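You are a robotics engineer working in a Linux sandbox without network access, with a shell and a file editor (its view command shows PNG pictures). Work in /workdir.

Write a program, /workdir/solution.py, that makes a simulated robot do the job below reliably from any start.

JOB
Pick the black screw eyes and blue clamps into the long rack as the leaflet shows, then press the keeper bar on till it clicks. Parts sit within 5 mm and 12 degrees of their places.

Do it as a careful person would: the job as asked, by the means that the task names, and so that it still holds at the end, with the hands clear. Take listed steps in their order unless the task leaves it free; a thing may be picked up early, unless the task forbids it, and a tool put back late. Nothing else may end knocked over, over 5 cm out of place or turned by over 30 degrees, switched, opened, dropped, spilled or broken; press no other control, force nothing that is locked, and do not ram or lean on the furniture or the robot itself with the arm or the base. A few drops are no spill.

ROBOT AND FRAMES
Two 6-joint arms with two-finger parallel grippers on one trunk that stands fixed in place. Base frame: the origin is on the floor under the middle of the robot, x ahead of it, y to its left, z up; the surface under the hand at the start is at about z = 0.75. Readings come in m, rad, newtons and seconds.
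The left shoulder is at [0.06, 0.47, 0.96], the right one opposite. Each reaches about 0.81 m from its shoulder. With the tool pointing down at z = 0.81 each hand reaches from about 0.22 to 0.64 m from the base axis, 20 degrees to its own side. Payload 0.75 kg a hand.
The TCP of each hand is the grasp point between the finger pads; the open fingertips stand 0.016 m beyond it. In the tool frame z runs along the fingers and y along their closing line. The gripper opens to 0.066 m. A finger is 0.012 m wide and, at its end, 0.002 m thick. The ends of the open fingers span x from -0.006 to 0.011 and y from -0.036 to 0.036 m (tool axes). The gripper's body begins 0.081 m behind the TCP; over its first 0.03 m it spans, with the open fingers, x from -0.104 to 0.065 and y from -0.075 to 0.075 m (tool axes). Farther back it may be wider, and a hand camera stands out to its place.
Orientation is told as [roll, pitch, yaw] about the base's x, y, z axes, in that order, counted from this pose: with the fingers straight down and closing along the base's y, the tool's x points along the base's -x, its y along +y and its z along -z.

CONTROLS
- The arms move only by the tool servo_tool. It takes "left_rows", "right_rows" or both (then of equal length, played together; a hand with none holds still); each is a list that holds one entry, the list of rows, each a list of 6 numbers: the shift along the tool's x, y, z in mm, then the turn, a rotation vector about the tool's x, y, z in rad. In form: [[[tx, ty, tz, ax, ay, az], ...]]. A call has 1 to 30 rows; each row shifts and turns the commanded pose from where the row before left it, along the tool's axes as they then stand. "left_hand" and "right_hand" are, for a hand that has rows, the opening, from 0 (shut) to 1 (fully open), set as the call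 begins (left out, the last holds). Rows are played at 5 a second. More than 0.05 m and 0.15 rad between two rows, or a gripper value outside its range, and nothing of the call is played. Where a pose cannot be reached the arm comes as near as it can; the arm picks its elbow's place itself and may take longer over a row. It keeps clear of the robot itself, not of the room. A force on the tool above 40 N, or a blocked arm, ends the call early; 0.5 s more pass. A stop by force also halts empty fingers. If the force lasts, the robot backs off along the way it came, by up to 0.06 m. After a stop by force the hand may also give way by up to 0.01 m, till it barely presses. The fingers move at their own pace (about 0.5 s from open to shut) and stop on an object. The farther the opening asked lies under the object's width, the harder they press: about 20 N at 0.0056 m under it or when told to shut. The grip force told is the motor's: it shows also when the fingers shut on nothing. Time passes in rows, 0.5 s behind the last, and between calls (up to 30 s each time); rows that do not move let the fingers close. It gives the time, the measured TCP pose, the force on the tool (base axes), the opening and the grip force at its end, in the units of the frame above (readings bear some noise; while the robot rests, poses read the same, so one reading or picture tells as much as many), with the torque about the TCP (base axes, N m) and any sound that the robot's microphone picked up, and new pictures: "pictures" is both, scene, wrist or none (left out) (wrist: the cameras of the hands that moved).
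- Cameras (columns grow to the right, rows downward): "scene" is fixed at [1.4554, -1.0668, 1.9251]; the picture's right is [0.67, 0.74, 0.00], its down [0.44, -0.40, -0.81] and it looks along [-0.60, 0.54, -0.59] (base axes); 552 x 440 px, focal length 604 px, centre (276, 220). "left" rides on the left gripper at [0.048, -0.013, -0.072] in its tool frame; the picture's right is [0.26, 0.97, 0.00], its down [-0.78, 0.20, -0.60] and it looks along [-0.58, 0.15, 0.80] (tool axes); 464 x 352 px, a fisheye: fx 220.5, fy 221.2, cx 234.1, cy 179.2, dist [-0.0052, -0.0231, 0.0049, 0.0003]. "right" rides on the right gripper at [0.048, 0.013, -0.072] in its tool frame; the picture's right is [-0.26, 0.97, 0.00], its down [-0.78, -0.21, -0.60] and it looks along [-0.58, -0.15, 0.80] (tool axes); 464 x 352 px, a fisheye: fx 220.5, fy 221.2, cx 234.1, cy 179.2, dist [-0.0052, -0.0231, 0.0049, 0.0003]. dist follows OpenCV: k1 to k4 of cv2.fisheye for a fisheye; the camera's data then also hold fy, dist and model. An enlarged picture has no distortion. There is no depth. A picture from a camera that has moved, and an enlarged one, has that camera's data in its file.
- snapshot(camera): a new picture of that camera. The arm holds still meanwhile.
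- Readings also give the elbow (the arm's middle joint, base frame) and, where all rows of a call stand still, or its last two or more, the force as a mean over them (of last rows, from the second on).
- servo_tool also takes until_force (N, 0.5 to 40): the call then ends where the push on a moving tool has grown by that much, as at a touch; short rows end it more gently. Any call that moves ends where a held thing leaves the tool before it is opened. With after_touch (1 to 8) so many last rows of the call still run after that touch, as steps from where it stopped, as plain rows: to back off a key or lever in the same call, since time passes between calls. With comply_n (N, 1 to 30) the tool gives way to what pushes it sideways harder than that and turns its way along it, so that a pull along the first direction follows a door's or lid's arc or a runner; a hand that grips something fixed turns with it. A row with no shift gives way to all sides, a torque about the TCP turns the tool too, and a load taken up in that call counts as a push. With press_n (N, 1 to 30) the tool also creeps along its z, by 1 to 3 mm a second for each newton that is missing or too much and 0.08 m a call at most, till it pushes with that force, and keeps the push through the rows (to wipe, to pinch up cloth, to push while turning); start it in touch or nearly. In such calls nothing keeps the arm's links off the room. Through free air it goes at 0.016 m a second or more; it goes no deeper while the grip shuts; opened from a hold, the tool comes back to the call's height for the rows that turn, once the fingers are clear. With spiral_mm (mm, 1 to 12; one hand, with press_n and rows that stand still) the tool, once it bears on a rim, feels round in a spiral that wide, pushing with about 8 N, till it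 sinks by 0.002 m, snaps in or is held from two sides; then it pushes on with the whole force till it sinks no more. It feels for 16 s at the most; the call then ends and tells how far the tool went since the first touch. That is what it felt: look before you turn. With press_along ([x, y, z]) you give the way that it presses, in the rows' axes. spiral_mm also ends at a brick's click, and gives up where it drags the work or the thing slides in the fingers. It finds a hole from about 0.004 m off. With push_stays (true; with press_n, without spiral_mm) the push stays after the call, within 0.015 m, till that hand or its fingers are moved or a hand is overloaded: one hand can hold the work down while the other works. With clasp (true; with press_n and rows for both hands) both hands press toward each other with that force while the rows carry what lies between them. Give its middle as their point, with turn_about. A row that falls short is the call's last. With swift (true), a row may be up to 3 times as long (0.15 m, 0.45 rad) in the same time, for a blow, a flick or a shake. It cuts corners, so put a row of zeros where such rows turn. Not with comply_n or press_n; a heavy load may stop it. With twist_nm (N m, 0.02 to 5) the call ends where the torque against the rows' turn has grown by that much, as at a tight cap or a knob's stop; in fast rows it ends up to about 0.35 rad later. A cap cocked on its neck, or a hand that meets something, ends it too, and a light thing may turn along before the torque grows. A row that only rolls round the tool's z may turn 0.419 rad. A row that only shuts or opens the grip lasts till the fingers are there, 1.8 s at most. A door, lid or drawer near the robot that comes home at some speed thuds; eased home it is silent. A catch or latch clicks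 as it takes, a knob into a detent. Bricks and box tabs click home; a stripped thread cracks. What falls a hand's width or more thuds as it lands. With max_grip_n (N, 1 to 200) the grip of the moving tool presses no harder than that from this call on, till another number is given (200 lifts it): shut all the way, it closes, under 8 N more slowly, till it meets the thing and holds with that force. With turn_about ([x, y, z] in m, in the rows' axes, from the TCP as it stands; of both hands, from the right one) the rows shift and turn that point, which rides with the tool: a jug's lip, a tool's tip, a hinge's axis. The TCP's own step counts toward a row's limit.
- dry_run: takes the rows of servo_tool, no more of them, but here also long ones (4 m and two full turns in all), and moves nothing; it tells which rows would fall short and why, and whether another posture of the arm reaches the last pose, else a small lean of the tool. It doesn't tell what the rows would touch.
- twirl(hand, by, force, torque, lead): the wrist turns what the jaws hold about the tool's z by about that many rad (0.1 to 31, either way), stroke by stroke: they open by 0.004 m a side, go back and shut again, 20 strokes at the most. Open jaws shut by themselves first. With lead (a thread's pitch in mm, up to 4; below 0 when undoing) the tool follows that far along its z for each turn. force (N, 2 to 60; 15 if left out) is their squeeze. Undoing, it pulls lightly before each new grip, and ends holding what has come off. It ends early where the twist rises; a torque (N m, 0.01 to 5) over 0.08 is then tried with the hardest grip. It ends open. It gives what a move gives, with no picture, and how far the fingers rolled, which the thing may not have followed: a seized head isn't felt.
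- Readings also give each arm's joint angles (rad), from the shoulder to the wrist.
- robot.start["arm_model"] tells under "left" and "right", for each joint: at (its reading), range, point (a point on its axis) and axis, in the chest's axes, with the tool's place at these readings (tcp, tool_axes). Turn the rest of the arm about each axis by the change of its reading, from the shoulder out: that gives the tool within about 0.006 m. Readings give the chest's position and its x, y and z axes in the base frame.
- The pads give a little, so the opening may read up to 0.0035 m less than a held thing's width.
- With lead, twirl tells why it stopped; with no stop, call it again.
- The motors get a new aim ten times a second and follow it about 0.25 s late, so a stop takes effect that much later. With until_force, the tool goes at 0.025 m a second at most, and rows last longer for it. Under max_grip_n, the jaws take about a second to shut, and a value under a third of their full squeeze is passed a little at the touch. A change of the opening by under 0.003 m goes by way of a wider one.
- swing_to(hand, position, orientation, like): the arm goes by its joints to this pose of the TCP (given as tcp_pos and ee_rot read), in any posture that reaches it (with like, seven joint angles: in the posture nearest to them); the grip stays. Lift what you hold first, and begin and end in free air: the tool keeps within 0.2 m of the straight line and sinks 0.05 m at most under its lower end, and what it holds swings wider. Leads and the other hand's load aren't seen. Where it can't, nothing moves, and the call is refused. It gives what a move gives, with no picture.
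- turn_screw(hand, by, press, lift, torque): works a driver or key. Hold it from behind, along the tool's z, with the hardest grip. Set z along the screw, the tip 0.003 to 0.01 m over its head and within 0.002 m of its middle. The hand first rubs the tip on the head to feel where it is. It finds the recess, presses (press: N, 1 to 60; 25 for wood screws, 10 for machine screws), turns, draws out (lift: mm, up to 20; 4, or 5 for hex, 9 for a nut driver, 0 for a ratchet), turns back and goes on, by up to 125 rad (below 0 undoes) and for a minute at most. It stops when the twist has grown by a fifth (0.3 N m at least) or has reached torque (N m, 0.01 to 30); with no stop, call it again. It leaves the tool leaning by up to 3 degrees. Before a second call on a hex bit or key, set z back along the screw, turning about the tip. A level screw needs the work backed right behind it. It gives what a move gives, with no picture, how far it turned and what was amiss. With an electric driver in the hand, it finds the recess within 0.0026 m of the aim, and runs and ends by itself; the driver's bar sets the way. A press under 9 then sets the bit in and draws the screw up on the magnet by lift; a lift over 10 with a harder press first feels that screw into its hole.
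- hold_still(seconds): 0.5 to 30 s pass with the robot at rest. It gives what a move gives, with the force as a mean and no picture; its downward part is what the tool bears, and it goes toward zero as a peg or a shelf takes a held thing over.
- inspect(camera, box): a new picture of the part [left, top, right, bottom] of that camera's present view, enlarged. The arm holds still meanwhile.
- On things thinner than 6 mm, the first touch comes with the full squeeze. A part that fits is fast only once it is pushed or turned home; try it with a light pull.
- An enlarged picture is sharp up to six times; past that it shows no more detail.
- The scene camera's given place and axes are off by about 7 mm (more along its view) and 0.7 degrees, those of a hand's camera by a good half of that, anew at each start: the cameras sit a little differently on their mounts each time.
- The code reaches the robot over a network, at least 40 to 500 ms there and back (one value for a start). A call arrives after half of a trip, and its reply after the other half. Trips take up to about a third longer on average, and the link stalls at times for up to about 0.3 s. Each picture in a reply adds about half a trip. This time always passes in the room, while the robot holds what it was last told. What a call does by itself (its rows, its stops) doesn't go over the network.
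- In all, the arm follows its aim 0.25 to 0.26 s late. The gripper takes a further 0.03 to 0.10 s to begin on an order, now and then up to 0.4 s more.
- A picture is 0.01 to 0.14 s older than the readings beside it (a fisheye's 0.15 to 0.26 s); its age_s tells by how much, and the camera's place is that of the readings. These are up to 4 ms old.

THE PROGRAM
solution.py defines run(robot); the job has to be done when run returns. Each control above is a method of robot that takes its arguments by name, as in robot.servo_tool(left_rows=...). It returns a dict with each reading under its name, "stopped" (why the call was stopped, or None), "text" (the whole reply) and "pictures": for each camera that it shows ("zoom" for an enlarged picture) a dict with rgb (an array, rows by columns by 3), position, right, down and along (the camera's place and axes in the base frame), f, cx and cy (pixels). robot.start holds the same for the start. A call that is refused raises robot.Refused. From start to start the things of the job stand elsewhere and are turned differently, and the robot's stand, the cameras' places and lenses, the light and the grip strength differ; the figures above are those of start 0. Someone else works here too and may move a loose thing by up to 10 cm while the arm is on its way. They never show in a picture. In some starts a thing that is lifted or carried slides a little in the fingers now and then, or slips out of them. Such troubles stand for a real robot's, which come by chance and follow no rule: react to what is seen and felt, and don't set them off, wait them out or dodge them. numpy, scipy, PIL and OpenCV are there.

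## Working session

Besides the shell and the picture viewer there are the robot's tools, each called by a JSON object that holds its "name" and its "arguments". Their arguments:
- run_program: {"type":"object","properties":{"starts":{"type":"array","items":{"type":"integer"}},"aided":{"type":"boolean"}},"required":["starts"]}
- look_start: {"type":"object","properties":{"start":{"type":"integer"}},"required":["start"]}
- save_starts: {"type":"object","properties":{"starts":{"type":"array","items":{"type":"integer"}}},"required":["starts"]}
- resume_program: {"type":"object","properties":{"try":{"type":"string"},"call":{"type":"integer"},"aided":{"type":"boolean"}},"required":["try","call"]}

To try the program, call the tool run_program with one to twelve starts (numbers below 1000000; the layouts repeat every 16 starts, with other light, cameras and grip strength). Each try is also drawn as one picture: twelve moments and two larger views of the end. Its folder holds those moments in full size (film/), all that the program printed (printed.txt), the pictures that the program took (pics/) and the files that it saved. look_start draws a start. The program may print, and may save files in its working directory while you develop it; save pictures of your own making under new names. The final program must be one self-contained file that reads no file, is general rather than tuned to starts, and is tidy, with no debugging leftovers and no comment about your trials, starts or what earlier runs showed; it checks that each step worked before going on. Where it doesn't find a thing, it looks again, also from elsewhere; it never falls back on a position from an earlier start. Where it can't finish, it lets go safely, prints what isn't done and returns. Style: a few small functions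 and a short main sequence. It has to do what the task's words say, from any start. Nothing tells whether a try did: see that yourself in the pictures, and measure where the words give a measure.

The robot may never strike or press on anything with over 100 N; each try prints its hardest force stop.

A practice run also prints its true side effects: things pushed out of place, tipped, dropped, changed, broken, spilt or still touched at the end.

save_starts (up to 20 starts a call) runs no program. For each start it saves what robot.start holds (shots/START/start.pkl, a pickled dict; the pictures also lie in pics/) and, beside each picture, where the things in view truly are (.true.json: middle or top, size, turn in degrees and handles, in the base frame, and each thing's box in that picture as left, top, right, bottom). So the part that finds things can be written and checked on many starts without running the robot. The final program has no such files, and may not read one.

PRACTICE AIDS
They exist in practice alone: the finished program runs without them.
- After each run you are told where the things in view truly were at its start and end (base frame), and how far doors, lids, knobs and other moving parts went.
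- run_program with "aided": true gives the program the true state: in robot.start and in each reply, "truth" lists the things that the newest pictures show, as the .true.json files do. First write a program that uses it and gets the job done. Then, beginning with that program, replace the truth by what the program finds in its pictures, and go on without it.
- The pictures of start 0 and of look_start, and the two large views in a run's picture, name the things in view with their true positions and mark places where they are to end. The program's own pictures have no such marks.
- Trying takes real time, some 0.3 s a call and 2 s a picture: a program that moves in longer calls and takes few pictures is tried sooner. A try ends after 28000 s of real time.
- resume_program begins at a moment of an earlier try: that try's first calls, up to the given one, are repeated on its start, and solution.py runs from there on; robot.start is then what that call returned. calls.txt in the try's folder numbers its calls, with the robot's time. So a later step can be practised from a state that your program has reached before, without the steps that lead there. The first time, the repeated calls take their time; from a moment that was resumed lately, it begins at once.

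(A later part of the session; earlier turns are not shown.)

View /workdir/tmp/a.png

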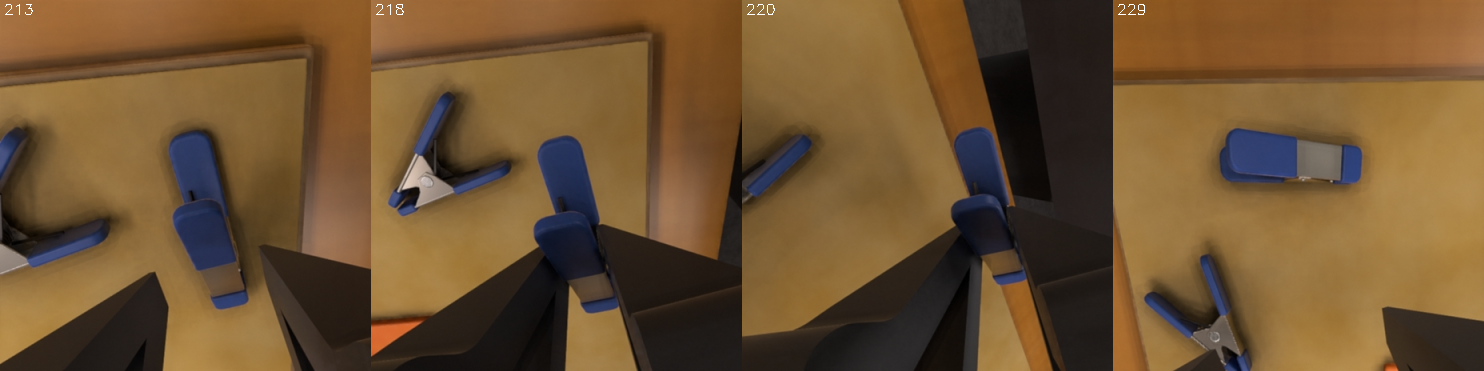

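```bash
cd /workdir && ls && wc -l src/*.py && cat src/6_cell.py
```

```text
an1.py
an10.py
an11.py
an12.py
an13.py
an14.py
an15.py
an16.py
an17.py
an18.py
an19.py
an2.py
an20.py
an21.py
an22.py
an23.py
an24.py
an25.py
an26.py
an27.py
an28.py
an29.py
an3.py
an30.py
an31.py
an32.py
an33.py
an34.py
an35.py
an36.py
an37.py
an38.py
an39.py
an4.py
an40.py
an41.py
an42.py
an43.py
an44.py
an45.py
an46.py
an47.py
an48.py
an49.py
an5.py
an50.py
an51.py
an52.py
an53.py
an54.py
an55.py
an56.py
an57.py
an58.py
an59.py
an6.py
an7.py
an8.py
an9.py
bak
brief.sh
build.py
chk.py
dev.py
e1.py
e10.py
e11.py
e12.py
e13.py
e14.py
e15.py
e16.py
e2.py
e3.py
e4.py
e5.py
e6.py
e7.py
e8.py
e9.py
ed.py
fs.py
inj.py
lay.py
lay2.py
mock.py
mont.py
mv.py
off.py
pics
pics.py
plot.py
pv.py
rec.py
rep.py
rep2.py
runs
shots
solution.py
src
start0
tmp
tru.py
vlib.py
vw.py
xlib.py
   70 src/1_base.py
   97 src/2_outlines.py
  158 src/3_vision.py
  131 src/4_arm.py
   92 src/5_kinds.py
  297 src/6_cell.py
  183 src/7_find.py
  181 src/8_job.py
 1209 total


# ---------------------------------------------------------------- what is known of the workplace

ARM_ERRORS = np.array([[0.025, 0.025, 0.025, 0.04, 0.04, 0.04], [0, 0.03, 0.03, 0.25, 0.25, 0],
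                       [0.008, 0.015, 0.015, 0.015, 0.015, 0.003], [4, 4, 4, 0.007, 0.007, 0.007]]).ravel()
FIRST_DOUBT = np.r_[0, 0, 0, ARM_ERRORS, ARM_ERRORS]
DRIFT = np.r_[0.15, 0.15, 0.0007, np.tile(np.pad(np.full(6, 0.0002), (0, 18)), 2)]


class Cell:
    def __init__(self, robot):
        self.robot = robot
        self.state = np.zeros(3 + 2 * len(ARM_ERRORS))  # the rack's x, y and yaw, then each arm's errors
        self.covariance, self.calibrated = np.diag(FIRST_DOUBT ** 2), False
        self.arms = [Arm(robot, side, errors)
                     for side, errors in zip(("left", "right"), self.state[3:].reshape(2, 4, 6))]
        self.things = []
        self.furniture = {"trunk": (shift(TRUNK_X - 200, 0, 726), (400, 2000, 200)),
                          "table": (shift(450, 0, TABLE_Z - 101), (900, 2000, 200)),
                          "leaflet": (shift(450, 0, TABLE_Z), (400, 2000, 540))}  # anywhere, until it is seen
        self.middle = None  # where the rack stood at first
        self.setbacks = 0
        self.attempts = []  # the tool poses of the picks that have not succeeded

    @property
    def rack(self):
        return shift(*self.state[:2], RACK_Z) @ turn(Z, self.state[2])

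    def change(self, step):
        """Adds to the state. Parts that are in the rack go with it."""
        self.state[:len(step)] += step
        for thing in self.things:
            if thing.seated:
                thing.pose = self.rack @ thing.seat

    def doubt_rack(self, mm):
        self.covariance[:3, :3] += np.diag([mm, mm, mm / 200]) ** 2

    def learn(self, arm, view, model, where):
        """Kalman update of the state from a model whose pose, where(), follows from that state."""
        angles = arm.angles
        expected = inv(where()) @ arm.camera_at(angles)
        nudged = []
        for i in range(len(self.state)):
            self.state[i] += 1e-5
            nudged.append(expected @ inv(arm.camera_at(angles)) @ where())
            self.state[i] -= 1e-5
        slope = untwist(np.array(nudged)).T / 1e-5
        prior = slope @ self.covariance @ slope.T + spread(0.25, 0.001)
        doubt = np.sqrt(prior[:3, :3].trace())
        nudges = [np.zeros(6), *RANDOM.normal(size=(int(doubt), 6)) @ np.linalg.cholesky(prior).T]
        found = max(fit(model, where(), [view], prior, min(2 + 2.5 * doubt, 25), nudge=nudge) for nudge in nudges)
        if (found.matched < 25 + 5 * doubt * (model is RACK_MODEL)
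                or found.share < 0.45 + min(doubt / 50, 15 / found.matched)):
            return False
        gain = self.covariance @ slope.T @ inv(prior)
        self.change(gain @ untwist(inv(where()) @ found.pose))
        self.covariance -= gain @ (prior - found.covariance) @ gain.T
        view.pose = arm.camera_at(angles)
        return True

    def hide_things(self, view, but=None):
        for thing in self.things:
            for hull in thing.hulls if thing is not but else []:
                view.hide(hull)

    def look(self, arm, points, margin):
        """A picture of the points and their surroundings. What it shows of the rack is learned from."""
        view = arm.picture(points, margin)
        clear = view.clear.copy()
        self.hide_things(view)
        self.covariance += np.diag(DRIFT ** 2)
        view.shows_rack = self.learn(arm, view, RACK_MODEL, lambda: self.rack)
        view.clear = clear
        return view

    def sees_rack(self, arm):
        return self.look(arm, apply(self.rack, RACK_MODEL[:, :3]), 12).shows_rack

    def obstacles(self, without):
        rack = [(shift(z=-3), (100, 330, 6)), *((pocket @ shift(z=1), (62, 44, 3)) for pocket in POCKETS)]
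        for peg in PEGS:
            rack += [(peg @ shift(z=25), (12, 12, 54)), (peg @ shift(z=4), (32, 32, 8)),
                     (peg @ shift(-56, 0, 7), (6, 18, 14))]
        boxes = [*self.furniture.values(), *((self.rack @ pose, size) for pose, size in rack)]
        return boxes + [(thing.pose @ pose, size) for thing in self.things if thing is not without
                        for pose, size in thing.kind.boxes]

    def things_at(self, spot):
        return [thing for thing in self.things if norm((thing.middle - spot)[:2]) < 16]

    def free_seats(self, thing):
        taken = [other.pose for other in self.known(thing.kind) if other is not thing]
        seats = self.rack @ thing.kind.seats
        return seats[[all(norm((pose - seat)[:2, 3]) > 20 for pose in taken) for seat in seats]]

    def is_seat(self, kind, pose):
        return any(norm(error[:2]) < 3.7 and abs(error[Z]) < 2.8 and norm(error[3:]) < 0.09
                   for error in untwist(inv(self.rack @ kind.seats) @ pose))

    def known(self, kind):
        return [thing for thing in self.things if thing.kind is kind]

    def missing(self, kind):
        return kind.count - sum(thing.seated for thing in self.known(kind))


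# ---------------------------------------------------------------- planning

BODY = np.vstack([grid((-76, -40, 0, 37), (-47, 0, 47), [-109], [36]), grid((-60, 0), [0], (-150, -195), [42])])
BODY_GUARD = np.array([(4, 22, -21, 54), (4, -22, -21, 54), (-6, 35, -107, 81), (-6, -35, -107, 81)])
GUARDED = (shift(-60, 0, 726), (400, 2000, 200))  # the robot stops short of this part of itself
LEANS = np.array([twist([0, 0, 0, x, y, 0]) for x, y in grid(*[np.linspace(-0.6, 0.6, 7)] * 2)])
STOPOVER_COST, HIGHEST_COST = 4, 90


def overlap(middles, radii, boxes):
    """The squared depths to which each set of balls sinks into the boxes."""
    total = np.zeros(middles.shape[:-2])
    for pose, size in boxes:
        x, y, z = np.moveaxis(abs((middles - pose[:3, 3]) @ pose[:3, :3]) - np.divide(size, 2), -1, 0)
        total += np.maximum(radii - np.maximum(np.maximum(x, y), z), 0).max(-1) ** 2
    return total


def intrusion(cell, arm, angles, opening, thing=None, margin=0):
    """How badly the arm, in each of these postures, would meet anything but the thing."""
    balls = [BODY]
    for back in (0, 4, 9, 16, 25, 36, 50, 70):
        corners = finger_corners(opening, back)
        points = np.vstack([*corners, corners[:, 2:].mean(1)])
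        balls.append(np.insert(points, 3, 0.08 * back + margin, 1))
    if arm.load and margin:
        balls.append(np.insert(apply(arm.hold, arm.load.kind.model[::6, :3]), 3, 4 + margin, 1))
    balls = np.vstack(balls)
    elbow, tool = arm.links(angles + arm.misreading(angles))
    return (overlap(apply(tool, balls[:, :3]), balls[:, 3], cell.obstacles(thing or arm.load))
            + overlap(apply(elbow, grid([0], [0], range(0, 301, 30))), 38, cell.furniture.values())
            + overlap(apply(arm.links(angles)[1], BODY_GUARD[:, :3]), BODY_GUARD[:, 3], [GUARDED]) / 4)


def effort(cell, arm, tools, reached, opening, thing=None):
    """What each tool pose costs in lean and in closeness to other things; infinite if not reached."""
    lean = np.arccos(np.clip(-tools[..., Z, Z], -1, 1))
    fine = reached & (lean < 1)
    cost = np.full(fine.shape, np.inf)
    cost[fine] = 10 * lean[fine] ** 2 + 2 * intrusion(cell, arm, arm.angles_for(tools[fine]), opening, thing)
    return cost


def grip_efforts(cell, arm, thing, poses, table, stage):
    """The effort of each grip (columns) on the thing in each of the poses (rows)."""
    cost = np.zeros((len(poses), len(table)))
    slack = SPIN * (0.2 if stage == "tool" else -0.04)
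    for opening in np.unique(table["opening"]):
        some = table["opening"] == opening
        tools = poses[:, None] @ table[stage][some]
        reached = arm.reaches(tools, slack) & arm.reaches(shift(z=70) @ tools, slack)
        cost[:, some] = effort(cell, arm, tools, reached, opening, thing)
    return cost


def stopovers(cell, thing):
    """Free places on the pad to set the thing down, and the cost of getting it from there to a seat."""
    kind, (pad, size) = thing.kind, cell.furniture["pad"]

    def resting(poses):
        return shift(z=PAD_Z - (apply(poses, kind.model[:, :3])[..., Z] - kind.model[:, 9]).min(-1)) @ poses

    x, y, yaw = grid(range(-75, 76, 25), range(-240, 241, 30), np.radians(range(0, 360, 30))).T
    places = resting(shift(pad[X, 3] + x, pad[Y, 3] + y) @ turn(Z, yaw) @ shift(*-kind.model[:, :3].mean(0)))
    points = apply(places, kind.model[::4, :3])
    on_pad = (abs(apply(inv(pad), points)[..., :2]) < np.divide(size[:2], 2) - 10).all((1, 2))
    places = places[on_pad & (overlap(points * [1, 1, 0] + [0, 0, PAD_Z + 15], 14, cell.obstacles(thing)) < 9)]
    table = kind.grips[kind.grips["for_seat"] & (kind.grips["cost"] < 1.6)]
    onward = [table["cost"] + grip_efforts(cell, arm, thing, places, table, "tool")
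              + grip_efforts(cell, arm, thing, cell.free_seats(thing), table, "shut").min(0, initial=30)
              for arm in cell.arms]
    lies = kind.lies[kind.lies[:, Z, Z] > 0.7]  # let go like this, it falls flat
    costs = STOPOVER_COST + np.min(onward, (0, 2))[:, None] + 17 * (1 - lies[:, Z, Z])
    return resting(places[:, None] @ lies).reshape(-1, 4, 4), costs.reshape(-1, 1)


@dataclass(order=True)
class Plan:
    cost: float
    arm: Arm = field(compare=False)
    grip: np.void = field(compare=False, default=None)
    target: np.ndarray = field(compare=False, default=None)


def plan_with(cell, arm, thing, table):
    """The cheapest way to a seat with one of these grips: straight there, or by way of the pad."""
    def cheapest(table, targets, extra):
        cost = table["cost"] + extra + grip_efforts(cell, arm, thing, targets, table, "shut")
        if not cost.size:
            return Plan(np.inf, arm)
        target, grip = np.unravel_index(cost.argmin(), cost.shape)
        return Plan(cost.min(), arm, table[grip], targets[target])

    plan = cheapest(table[table["for_seat"]][:120], cell.free_seats(thing), 0)
    if plan.cost > table["cost"][0] + STOPOVER_COST:
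        return min(plan, cheapest(table[:10], *stopovers(cell, thing)))
    return plan


def plan_pick(cell, arm, thing):
    table = thing.kind.grips.copy()
    table["cost"] += grip_efforts(cell, arm, thing, thing.pose[None], table, "tool")[0]
    for tool in cell.attempts:  # grips like one that failed give way to others
        difference = untwist(inv(tool) @ thing.pose @ table["tool"]) / np.repeat([15, 0.5], 3)
        table["cost"] += 12 / (1 + norm(difference, axis=1) ** 2)
    return plan_with(cell, arm, thing, table[np.argsort(table["cost"])])


# ---------------------------------------------------------------- moving

NODS = np.array([twist([0, 0, 0, x, y, 0]) for x, y in sorted(grid(*[np.linspace(-0.18, 0.18, 13)] * 2), key=norm)])


def posture(arm, tool):
    """The joint angles for a tool pose, leant about the fingertips as little as it takes to reach it."""
    tools = tool @ FINGERTIP @ NODS @ inv(FINGERTIP)
    reached = arm.reaches(tools, LEEWAY / 2 + SPIN)
    if not reached.any():
        raise Failed(f"the {arm.side} hand does not reach {tool[:3, 3].round()}")
    return arm.angles_for(tools[reached.argmax()])


def within_limits(angles):
    return angles.clip(LOWEST - LEEWAY / 2, HIGHEST + LEEWAY / 2)


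def hazard(cell, arm, routes, opening):
    """What each route, a list of postures, costs in length and in closeness to things."""
    postures = np.linspace(routes[:, :-1], routes[:, 1:], 15, axis=2)
    elbows, tools = arm.links(postures)
    steps = norm(np.diff(apply(tools, [(0, 0, 0), (-80, 0, -110)]), axis=2), axis=-1).max(-1)
    over_shoulder = np.maximum(130 - norm((apply(elbows, [0, 0, FOREARM]) - arm.shoulder)[..., 0, :2], axis=-1), 0)
    closeness = intrusion(cell, arm, postures, opening, margin=8) + over_shoulder ** 2
    return ((1 + closeness[..., 1:] + closeness[..., :-1]) * steps).sum((1, 2))


def travel(cell, arm, tool, **options):
    """Takes the arm to a tool pose, by a raised detour where the straight way is not free."""
    start, goal = arm.angles, within_limits(posture(arm, tool))
    opening = max(arm.width, options.get("opening", 0))
    routes = np.tile([start, start, goal, goal], (80, 1, 1))
    stops = [goal]
    if intrusion(cell, arm, np.linspace(start, goal, 31), opening, margin=8).max() > 4:
        detours = RANDOM.normal([0, -0.3, 0, 0, 0.3, 0], [0.15, 0.15, 0.15, 0, 0.1, 0.3], (80, 2, 6))
        routes[:, 1:3] = within_limits(routes[:, 1:3] + detours * RANDOM.random((80, 2, 1)) ** 2)
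        stops = routes[hazard(cell, arm, routes, opening).argmin(), 1:]
    for stop in stops:
        arm.move(stop, **options)


def creep(arm, tool, touching=False):
    arm.move(within_limits(np.unwrap([arm.angles, posture(arm, tool)], axis=0)[1]), 6, touching)


def settle(arm, tool, tolerance, tries=6):
    """Repeats a short move until the fingertips are within the tolerance along x, y and z."""
    for _ in range(tries):
        creep(arm, tool)
        if norm(((arm.tool - tool) @ FINGERTIP)[:3, 3] / tolerance) < 1:
            return True
    return False


def upright(arm):
    """The attitude of the tool in which its camera looks straight ahead and down."""
    return turn(Z, -0.26 * np.sign(arm.shoulder[Y])) @ DOWN


def park(cell, arm):
    pose = shift(250, 620 if arm.side == "left" else -370, 1120) @ upright(arm)
    if norm((arm.tool - pose)[:3, 3]) > 60:
        travel(cell, arm, pose)


def aim(cell, arm, spot, offset, opening, yaw=0):
    """Parks the other arm and brings the spot to the offset in the tool's frame, as upright as may be,
    and so that the camera sees it past the trunk and from another side than it does now."""
    for other in cell.arms:
        if other is not arm:
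            park(cell, other)
    yaws = np.linspace(-3, 3, 21)
    tools = shift(*spot) @ LEANS[:, None] @ turn(Z, yaw + yaws) @ upright(arm) @ shift(*np.negative(offset))
    cost = effort(cell, arm, tools, arm.reaches(tools), FULL_OPENING) + 3 * yaws ** 2
    cameras = (tools @ arm.mount)[..., :3, 3]
    cost += overlap(np.linspace(spot, cameras, 9, axis=-2)[..., 3:, :], 14, [cell.furniture["trunk"]]) / 8
    cost += np.maximum(7 - norm(cameras - (arm.tool @ arm.mount)[:3, 3], axis=-1) / 10, 0) ** 2
    if cost.min() > HIGHEST_COST:
        raise Failed(f"the {arm.side} hand cannot get a view of {np.round(spot)}")
    travel(cell, arm, tools[np.unravel_index(cost.argmin(), cost.shape)], opening=opening)
```

```bash
cd /workdir && cat src/8_job.py
```

```text
# ---------------------------------------------------------------- the job

LEAST_WIDTH = 0.7  # fingers that shut further hold nothing
MISFITS = np.linspace(3.6, 6, 8)  # a part this near its aim is inside its guides; each miss eases the limit
CLEAR_Z = 860  # a tool at this height is clear of the pegs


def check_hold(cell, arm, also=np.zeros((0, 3))):
    """Measures how the part sits in the fingers. Tells whether both it and the rack were seen."""
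    thing = arm.load
    if arm.width < LEAST_WIDTH:
        raise Failed(f"the {thing.kind.name} is not in the fingers")
    thing.pose = arm.tool @ arm.hold
    cell.doubt_rack(1)
    view = cell.look(arm, np.vstack([thing.points, also]), 25)
    cell.hide_things(view, but=thing)
    swings = arm.tool @ FINGERTIP @ turn(Y, np.linspace(-0.6, 0.6, 7)) @ inv(FINGERTIP) @ arm.hold
    found = plainer(fit(thing.kind.model, thing.pose, [view], spread([3, 0.8, 1], [0.002, 0.002, 0.02]), 5),
                    best_fit(thing.kind.model, swings, [view], spread([5, 2, 3], 0.1), 7))
    if found.share < 0.45:
        return False
    thing.pose, arm.hold = found.pose, inv(arm.tool) @ found.pose
    return view.shows_rack


def pick(cell, arm, thing, grip):
    cell.attempts.append(thing.pose @ grip["tool"])
    travel(cell, arm, thing.pose @ grip["tool"] @ shift(z=-50), opening=grip["opening"])
    settle(arm, thing.pose @ grip["tool"] @ shift(z=-24), (3, 3, 6))
    view = cell.look(arm, thing.points, 25)
    found = fit(thing.kind.model, thing.pose, [view], spread([3, 3, 0.3], [0.002, 0.002, 0.03]), 5)
    if found.share < 0.75 * thing.kind.proof[1]:
        raise Failed(f"a {thing.kind.name} has moved")
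    thing.pose = found.pose
    settle(arm, thing.pose @ grip["tool"] @ shift(z=-15), (1.5, 1.5, 4))
    settle(arm, thing.pose @ grip["tool"], (3, 3, 1.2), 2)
    if (arm.tool - thing.pose @ grip["tool"])[Z, 3] > 5:
        raise Failed(f"the fingers do not get past a {thing.kind.name}")
    arm.play(np.zeros((4, 6)), opening=0)
    arm.load, arm.hold, arm.source = thing, inv(grip["shut"]), arm.tool
    creep(arm, shift(z=55) @ arm.tool)
    check_hold(cell, arm)
    cell.attempts.pop()


def misfit(thing, target):
    """How far the thing is from the target: sideways at most, plus upward at least."""
    offsets = thing.points - Thing(thing.kind, target).points
    return norm(offsets[:, :2], axis=1).max() + max(offsets[:, Z].min(), 0)


def insert(cell, arm, seat):
    """Lowers the held part into a seat, given in the rack's frame. Each miss shifts the next aim."""
    thing, allowance = arm.load, np.zeros(2)
    free, over, inside = thing.kind.heights
    site = apply(cell.rack, grid((-35, 35), seat[Y, 3] + [-15, 15], [0]))

    def tool_at(height):
        return shift(*allowance, height) @ cell.rack @ seat @ inv(arm.hold)

    arm.clicked = False
    for height in (free + 40, free + 10):
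        travel(cell, arm, tool_at(height))
        if not check_hold(cell, arm, site) and not cell.sees_rack(arm):
            raise Failed("the rack is not where it was")
    for limit in MISFITS:
        settle(arm, tool_at(free), (2, 2, 6))
        settle(arm, tool_at(over), (1, 1, 3))
        creep(arm, tool_at(inside), touching=True)
        check_hold(cell, arm, site)
        target = shift(z=inside) @ cell.rack @ seat
        if arm.clicked or misfit(thing, target) < limit:
            return
        allowance -= 0.3 * (thing.pose - target)[:2, 3]
    raise Failed(f"the {thing.kind.name} does not go into its seat")


def press_home(arm):
    """Pushes the held bar down, harder each time, until it clicks."""
    for force in (4, 10, 18):
        if not arm.clicked:
            arm.play(np.zeros((8, 6)), press_n=force, press_along=(-arm.tool[Z, :3]).tolist())
    return arm.clicked


def set_down(cell, arm, pose):
    travel(cell, arm, shift(z=50) @ pose @ inv(arm.hold))
    check_hold(cell, arm)
    settle(arm, shift(z=12) @ pose @ inv(arm.hold), (4, 4, 2))
    creep(arm, shift(z=1.5) @ pose @ inv(arm.hold), touching=True)
    arm.load.pose = pose


def let_go(arm):
    """Stops pushing, opens the fingers a little and draws them back."""
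    arm.load = arm.hold = None
    arm.move(arm.angles, touching=True)
    arm.play(np.zeros((4, 6)), opening=arm.width + 6.5)
    creep(arm, arm.tool @ shift(z=-45))


def transfer(cell, thing):
    """Takes a loose part to its seat, or to a place on the pad from which it gets there more easily."""
    arm = nearest_arm(cell, thing)
    examine(cell, arm, thing)
    if thing.seated:
        return
    plan = min(plan_pick(cell, arm, thing) for arm in cell.arms)
    if plan.arm is not arm:
        arm = plan.arm
        examine(cell, arm, thing)
        plan = plan_pick(cell, arm, thing)
    if plan.cost > HIGHEST_COST:
        raise Failed(f"there is no safe grip on a {thing.kind.name}")
    pick(cell, arm, thing, plan.grip)
    plan.grip["shut"], plan.grip["cost"] = inv(arm.hold), 0
    plan = plan_with(cell, arm, thing, np.array([plan.grip]))
    if plan.cost > HIGHEST_COST:
        raise Failed(f"the {thing.kind.name} sits askew in the fingers")
    if cell.is_seat(thing.kind, plan.target):
        seat = inv(cell.rack) @ plan.target
        insert(cell, arm, seat)
        if thing.kind is BAR and press_home(arm):
            thing.seat = seat
    else:
        set_down(cell, arm, plan.target)
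    let_go(arm)
    if not thing.seated:
        examine(cell, arm, thing)


def free_hands(cell):
    """Raises the hands and puts what one still holds back where it came from."""
    for arm in cell.arms:
        creep(arm, shift(z=max(CLEAR_Z - arm.tool[Z, 3], 0)) @ arm.tool, touching=True)
        if arm.load and arm.width > LEAST_WIDTH:
            travel(cell, arm, arm.source @ shift(z=-50))
            creep(arm, arm.source @ shift(z=-3), touching=True)
        if arm.load:
            let_go(arm)


def advance(cell):
    """Does the next step in the leaflet's order. Before the bar, it looks once more at the parts in the rack."""
    if not cell.missing(EYE) and not cell.missing(CLAMP):
        for thing in [thing for thing in cell.things if thing.seated]:
            examine(cell, nearest_arm(cell, thing), thing)
    kind = next(filter(cell.missing, KINDS))
    loose = [thing for thing in cell.known(kind) if not thing.seated]
    if not loose:
        raise Failed(f"no loose {kind.name} is in sight")
    transfer(cell, loose[cell.setbacks % len(loose)])


def withdraw(cell):
    for arm in cell.arms:
        park(cell, arm)


def attempt(cell, *steps):
    """Runs the steps and counts the setbacks in a row."""
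    try:
        for step in steps:
            step(cell)
        cell.setbacks = 0
    except (Failed, cell.robot.Refused) as trouble:
        print(f"Setback: {trouble}.")
        cell.setbacks += 1


def run(robot):
    cell = Cell(robot)
    attempt(cell, take_stock)
    for _ in range(40):
        if cell.missing(BAR) and cell.setbacks < 6:
            attempt(cell, *[free_hands, take_stock] * bool(cell.setbacks), advance)
    attempt(cell, free_hands, withdraw)
    missing = [f"{cell.missing(kind)} x {kind.name}" for kind in KINDS if cell.missing(kind)]
    print(f"Not done: {', '.join(missing)}." if missing else "The rack is filled and the keeper bar is on.")
```

```bash
cd /workdir && cat src/1_base.py src/4_arm.py src/5_kinds.py
```

```text
"""Fill the peg rack: three black screw eyes, three blue clamps, then the keeper bar.

Lengths are in mm and poses are 4 x 4 matrices in the base frame. Things are located by
fitting their outlines to the hand cameras' pictures. The outlines of the rack and of the
fingers in the same pictures correct the arms' readings.
"""
import itertools
from dataclasses import dataclass, field

import cv2
import numpy as np
from numpy.linalg import inv, norm
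from scipy.spatial.transform import Rotation

X, Y, Z = range(3)
TABLE_Z, PAD_Z, RACK_Z, FOAM_Z = 750, 761, 767, 790
TRUNK_X = 180
FULL_OPENING = 66
RANDOM = np.random.default_rng(0)


class Failed(Exception):
    """A step did not have the effect that it should have had."""


# ---------------------------------------------------------------- poses

def shift(x=0, y=0, z=0):
    place = np.stack(np.broadcast_arrays(x, y, z), -1)
    pose = np.tile(np.eye(4), place.shape[:-1] + (1, 1))
    pose[..., :3, 3] = place
    return pose


def turn(axis, angle):
    i, j = (axis + 1) % 3, (axis + 2) % 3
    pose = np.tile(np.eye(4), np.shape(angle) + (1, 1))
    pose[..., i, i] = pose[..., j, j] = np.cos(angle)
    pose[..., j, i], pose[..., i, j] = np.sin(angle), -np.sin(angle)
    return pose


def twist(step):
    """The pose for a shift and a rotation vector."""
    pose = shift(*step[:3])
    pose[:3, :3] = Rotation.from_rotvec(step[3:]).as_matrix()
    return pose


def untwist(pose):
    return np.concatenate([pose[..., :3, 3], Rotation.from_matrix(pose[..., :3, :3]).as_rotvec()], -1)


def apply(pose, points):
    return np.atleast_2d(points) @ pose[..., :3, :3].swapaxes(-1, -2) + pose[..., None, :3, 3]


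def unit(vector):
    return vector / np.maximum(norm(vector, axis=-1, keepdims=True), 1e-9)


def heading(pose):
    return np.arctan2(pose[Y, X], pose[X, X])


def grid(*ranges):
    return np.array(list(itertools.product(*ranges)), float)


DOWN = turn(Y, np.pi)


# ---------------------------------------------------------------- arms

UPPER_ARM, FOREARM, HAND = 305.9, 300, 199.7
LOWEST = np.array([-2.9, -1.2, 0.42, -1.5, 0.3, -2.98])
HIGHEST = np.array([2.9, 1.39, 2.7, 1.5, 2.13, 2.98])
LEEWAY = np.array([0.1, 0.022, 0.12, 0.1, 0.06, 0.06])  # from these limits to the joints' ends
SPIN = np.eye(6)[5]
FRICTION_SLACK = np.array([5.3, 13, 6.5, 1.5, 1, 4.5]) / 1000
LEAST_TURN = np.array([1.2, 2.5, 3, 2, 2, 3]) / 1000
DROOP = np.array([0, -14, -3, 0, -4, 0]) / 1000


class Arm:
    def __init__(self, robot, side, errors):
        self.robot, self.side, self.reply = robot, side, robot.start
        self.shoulder = 1000 * np.add(robot.start["chest position"], robot.start["arm_model"][side]["point"][1])
        self.shoulder = self.shoulder.round()
        self.lens = robot.start["pictures"][side]
        self.mount = inv(self.reading) @ camera_pose(self.lens)
        self.command, self.lead = self.angles + DROOP, DROOP
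        self.errors = errors
        self.load = self.hold = None  # what the fingers hold, and its pose in the tool frame
        self.source = None  # the pose of the tool as it picked that up
        self.clicked = False

    @property
    def reading(self):
        roll, pitch, yaw = self.reply[f"{self.side}_ee_rot"]
        place = np.multiply(self.reply[f"{self.side}_tcp_pos"], 1000)
        return shift(*place) @ turn(Z, yaw) @ turn(Y, pitch) @ turn(X, roll) @ DOWN

    @property
    def angles(self):
        return self.inverse(self.reading)

    @property
    def width(self):
        return 1000 * self.reply[f"{self.side}_gripper_width"]

    def links(self, angles):
        """The poses of the forearm, at the elbow, and of the tool."""
        swing, lean, bend, roll, pitch, spin = np.moveaxis(angles, -1, 0)
        elbow = shift(*self.shoulder) @ turn(Z, swing) @ turn(Y, lean) @ shift(z=UPPER_ARM) @ turn(Y, bend)
        return elbow, elbow @ shift(z=FOREARM) @ turn(Z, roll) @ turn(Y, pitch) @ turn(Z, spin) @ shift(z=HAND)

    def inverse(self, tool):
        wrist = tool[..., :3, 3] - HAND * tool[..., :3, Z] - self.shoulder
        length = norm(wrist, axis=-1)
        swing = np.arctan2(wrist[..., Y], wrist[..., X])
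        bend = np.arccos(np.clip((length ** 2 - UPPER_ARM ** 2 - FOREARM ** 2) / (2 * UPPER_ARM * FOREARM), -1, 1))
        lean = np.arccos(wrist[..., Z] / length) - np.arctan2(np.sin(bend), UPPER_ARM / FOREARM + np.cos(bend))
        hand = turn(Y, -lean - bend) @ turn(Z, -swing) @ tool
        return np.stack([swing, lean, bend, np.arctan2(hand[..., Y, Z], hand[..., X, Z]),
                         np.arccos(np.clip(hand[..., Z, Z], -1, 1)), np.arctan2(hand[..., Z, Y], -hand[..., Z, X])], -1)

    def misreading(self, angles):
        """How far the joints truly stand from their readings: by offset, by sag and by scale."""
        _, lean, bend, roll, pitch, _ = np.moveaxis(angles, -1, 0)
        out, up = np.sin(lean + bend), np.cos(lean + bend)
        elbow = 0.3 * out + 0.08 * (out * np.cos(pitch) + up * np.cos(roll) * np.sin(pitch))
        levers = np.stack([0 * out, elbow + 0.3 * np.sin(lean), elbow, -0.08 * out * np.sin(roll) * np.sin(pitch),
                           0.08 * (up * np.sin(pitch) + out * np.cos(roll) * np.cos(pitch)), 0 * out], -1)
        return self.errors[0] + self.errors[1] * levers + self.errors[2] * (angles - [0, 0.8, 0.8, 0, 1.3, 0])

    def tool_at(self, angles):
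        return self.links(angles + self.misreading(angles))[1]

    def camera_at(self, angles):
        return self.tool_at(angles) @ self.mount @ twist(self.errors[3])

    def angles_for(self, tool):
        true = self.inverse(tool)
        return true - self.misreading(true - self.misreading(true))

    def reaches(self, tools, slack=0):
        angles = self.angles_for(tools)
        return ((angles > LOWEST - slack) & (angles < HIGHEST + slack)).all(-1)

    @property
    def tool(self):
        return self.tool_at(self.angles)

    def listen(self, reply):
        self.clicked |= any(sound in str(reply.get("heard")) for sound in ("snap", "click"))
        return reply

    def play(self, rows, opening=None, **options):
        if opening is not None:
            options[f"{self.side}_hand"] = float(np.clip(opening / FULL_OPENING, 0, 1))
        for first in range(0, len(rows), 30):
            options[f"{self.side}_rows"] = [rows[first:first + 30].tolist()]
            self.reply = self.listen(self.robot.servo_tool(**options))
            if self.reply["stopped"] or "out of reach" in self.reply["text"] or "press_n" in options:
                self.command, self.lead = self.angles + DROOP, DROOP
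                return False
        return True

    def move(self, goal, step=30, touching=False, **options):
        """Turns the joints to the goal. Each is commanded ahead by what its friction takes up."""
        change = goal - self.angles
        slack = np.sign(change) * (abs(change) > LEAST_TURN) * FRICTION_SLACK
        start, self.command = self.command, np.clip(goal + self.lead + slack, LOWEST - LEEWAY, HIGHEST + LEEWAY)
        for count in itertools.count(1):
            poses = self.links(np.linspace(start, self.command, count + 1))[1]
            rows = untwist(inv(poses[:-1]) @ poses[1:])
            if norm(rows[:, :3], axis=1).max() <= step and norm(rows[:, 3:], axis=1).max() <= 0.13:
                break
        arrived = self.play(np.vstack([rows, np.zeros((1, 6))]), **options)
        if touching:
            return
        if not arrived:
            raise Failed(f"the {self.side} arm was stopped: {self.reply['stopped'] or 'out of reach'}")
        trust = np.clip(0.35 + 2 * abs(change).max(), 0, 0.9)
        self.lead = np.clip(self.lead + trust * (goal - self.angles), -0.05, 0.05)

    def picture(self, points, margin):
        """An enlarged picture of the points and a margin around them, with the fingers masked."""
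        camera = self.camera_at(self.angles)
        local = np.vstack(apply(inv(camera) @ shift(*margin * grid((-1, 1), (-1, 1)).T), points))
        flat = local[:, :2] / np.maximum(local[:, 2:], 5)
        corners = np.clip([flat.min(0), flat.max(0)], [-1.3, -1.15], [1.3, 0.7])
        box = unit(corners) * np.arctan(norm(corners, axis=1, keepdims=True)) * self.lens["f"]
        size = self.lens["rgb"].shape[1::-1]
        box = np.clip(box + [self.lens["cx"], self.lens["cy"]], [[0, 0], [40, 40]], [np.subtract(size, 40), size])
        reply = self.listen(self.robot.inspect(camera=self.side, box=box.round().astype(int).ravel().tolist()))
        view = View(reply["pictures"]["zoom"], camera, self.angles)
        for finger in np.concatenate([finger_corners(self.width, back) for back in (-1.5, 80)], 1):
            view.hide(apply(self.tool, finger))
        return view


# ---------------------------------------------------------------- the parts

FINGERTIP = shift(3.5, 0, 15.5)
BOTH_WAYS = turn(Z, [0, np.pi])
ON_RING = turn(Z, np.radians(range(-90, 91, 30))) @ shift(12.95) @ turn(Z, np.pi / 2)
GRIP = np.dtype([("tool", float, (4, 4)), ("shut", float, (4, 4)), ("opening", float), ("cost", float),
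                 ("for_seat", bool)])


def grips(places, opening, depths, pitch=40, roll=30, round_bar=False, cost=0, for_seat=True):
    """Tool poses in a part's frame, leant by up to so many degrees, before and after the fingers have shut
    and squared the part up."""
    leans = (np.radians(np.linspace(-most, most, 2 * round(most / 9) + 1)) for most in (pitch, roll))
    depth, pitch, roll = grid(depths, *leans).T
    square = shift(z=4.9 * abs(np.sin(pitch)) - depth) @ turn(Y, pitch) @ turn(X, np.pi) @ inv(FINGERTIP)
    places = places.reshape(-1, 1, 4, 4)
    table = np.zeros((len(places), len(depth)), GRIP)
    table["tool"] = places @ turn(X, roll) @ square
    table["shut"] = table["tool"] if round_bar else places @ square
    table["opening"], table["for_seat"] = opening, for_seat
    table["cost"] = cost + (depth - depths[0]) ** 2 + 10 * pitch ** 2 + (20 if round_bar else 40) * roll ** 2
    return table.ravel()


def rolled(degrees, keel=0):
    """Attitudes of a part that is rolled about its lower edge, which runs at the angle keel to its length."""
    return turn(X, np.radians(degrees)) @ turn(Z, -keel * np.sign(degrees))


@dataclass(eq=False)
class Kind:
    name: str
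    count: int
    model: np.ndarray
    proof: tuple  # so many points of its outline, and such a share of them, have to be seen
    blob: tuple  # greatest width and least area of its colour, seen from above
    lies: np.ndarray  # the attitudes in which it may lie
    boxes: list  # poses and sizes that enclose it
    grips: np.ndarray
    seats: np.ndarray  # in the rack's frame
    heights: tuple  # over its seat: free of everything, just over what guides it, and inside that


@dataclass(eq=False)
class Thing:
    kind: Kind
    pose: np.ndarray
    seat: np.ndarray = None  # its pose in the rack's frame, once it is in place

    @property
    def seated(self):
        return self.seat is not None

    @property
    def points(self):
        return apply(self.pose, self.kind.model[:, :3])

    @property
    def middle(self):
        return self.points.mean(0)

    @property
    def hulls(self):
        return [apply(self.pose @ pose, grid(*[(-0.5, 0.5)] * 3) * size) for pose, size in self.kind.boxes]


EYE = Kind(
    "black screw eye", 3, EYE_MODEL, proof=(65, 0.5), blob=(18, 150), lies=rolled([0, -40, 40]),
    boxes=[(shift(), (31, 31, 5.5)), (shift(-41), (53, 6, 5.5))],
    grips=np.r_[grips(shift(-35), 14, (2.7, 1.7, 0.7), roll=45, round_bar=True),
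                grips(shift(-35) @ BOTH_WAYS[1], 14, (2.7, 1.2), roll=45, round_bar=True, cost=8, for_seat=False),
                grips(ON_RING @ BOTH_WAYS[:, None], 13, [2.7], roll=18, cost=1, for_seat=False)],
    seats=PEGS @ shift(z=10.75), heights=(60, 12, 1))
CLAMP = Kind(
    "blue clamp", 3, CLAMP_MODEL, proof=(25, 0.3), blob=(36, 50),
    lies=rolled([0, -21, 21, -42, 42, -65, 65, 90], keel=0.26),
    boxes=[(lever, (51, 4, 12)) for lever in LEVERS],
    grips=np.r_[grips(LEVERS @ shift(-18, 0, 3), 11, (2.7, 1.5)),
                grips(LEVERS @ shift(-18, 0, 3) @ BOTH_WAYS[1], 11, [2.7], cost=8, for_seat=False),
                grips(shift(20, 0, 3) @ BOTH_WAYS, 20, (4, 2.5), roll=18, cost=6, for_seat=False),
                grips(LEVERS @ rolled([90, -90]) @ shift(z=14) @ BOTH_WAYS[:, None], 25, (4, 2), for_seat=False)],
    seats=POCKETS @ shift(-0.8, 0, 6), heights=(25, 8, 0.5))
BAR = Kind(
    "keeper bar", 1, BAR_MODEL, proof=(90, 0.5), blob=(42, 1100), lies=rolled([0]),
    boxes=[(shift(), (125, 18, 16))],
    grips=np.r_[grips(BOTH_WAYS @ shift(8, 0, 2), 27, (6, 4), pitch=30, roll=14),
                grips(BOTH_WAYS[:, None] @ shift([-54, -30, 0, 30, 54], 0, 4), 24, (7, 4, 1), pitch=30, roll=24,
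                      cost=1, for_seat=False)],
    seats=PEGS[1] @ shift(z=48) @ turn(Z, np.pi / 2) @ BOTH_WAYS, heights=(30, 15, 6))
KINDS = EYE, CLAMP, BAR
```

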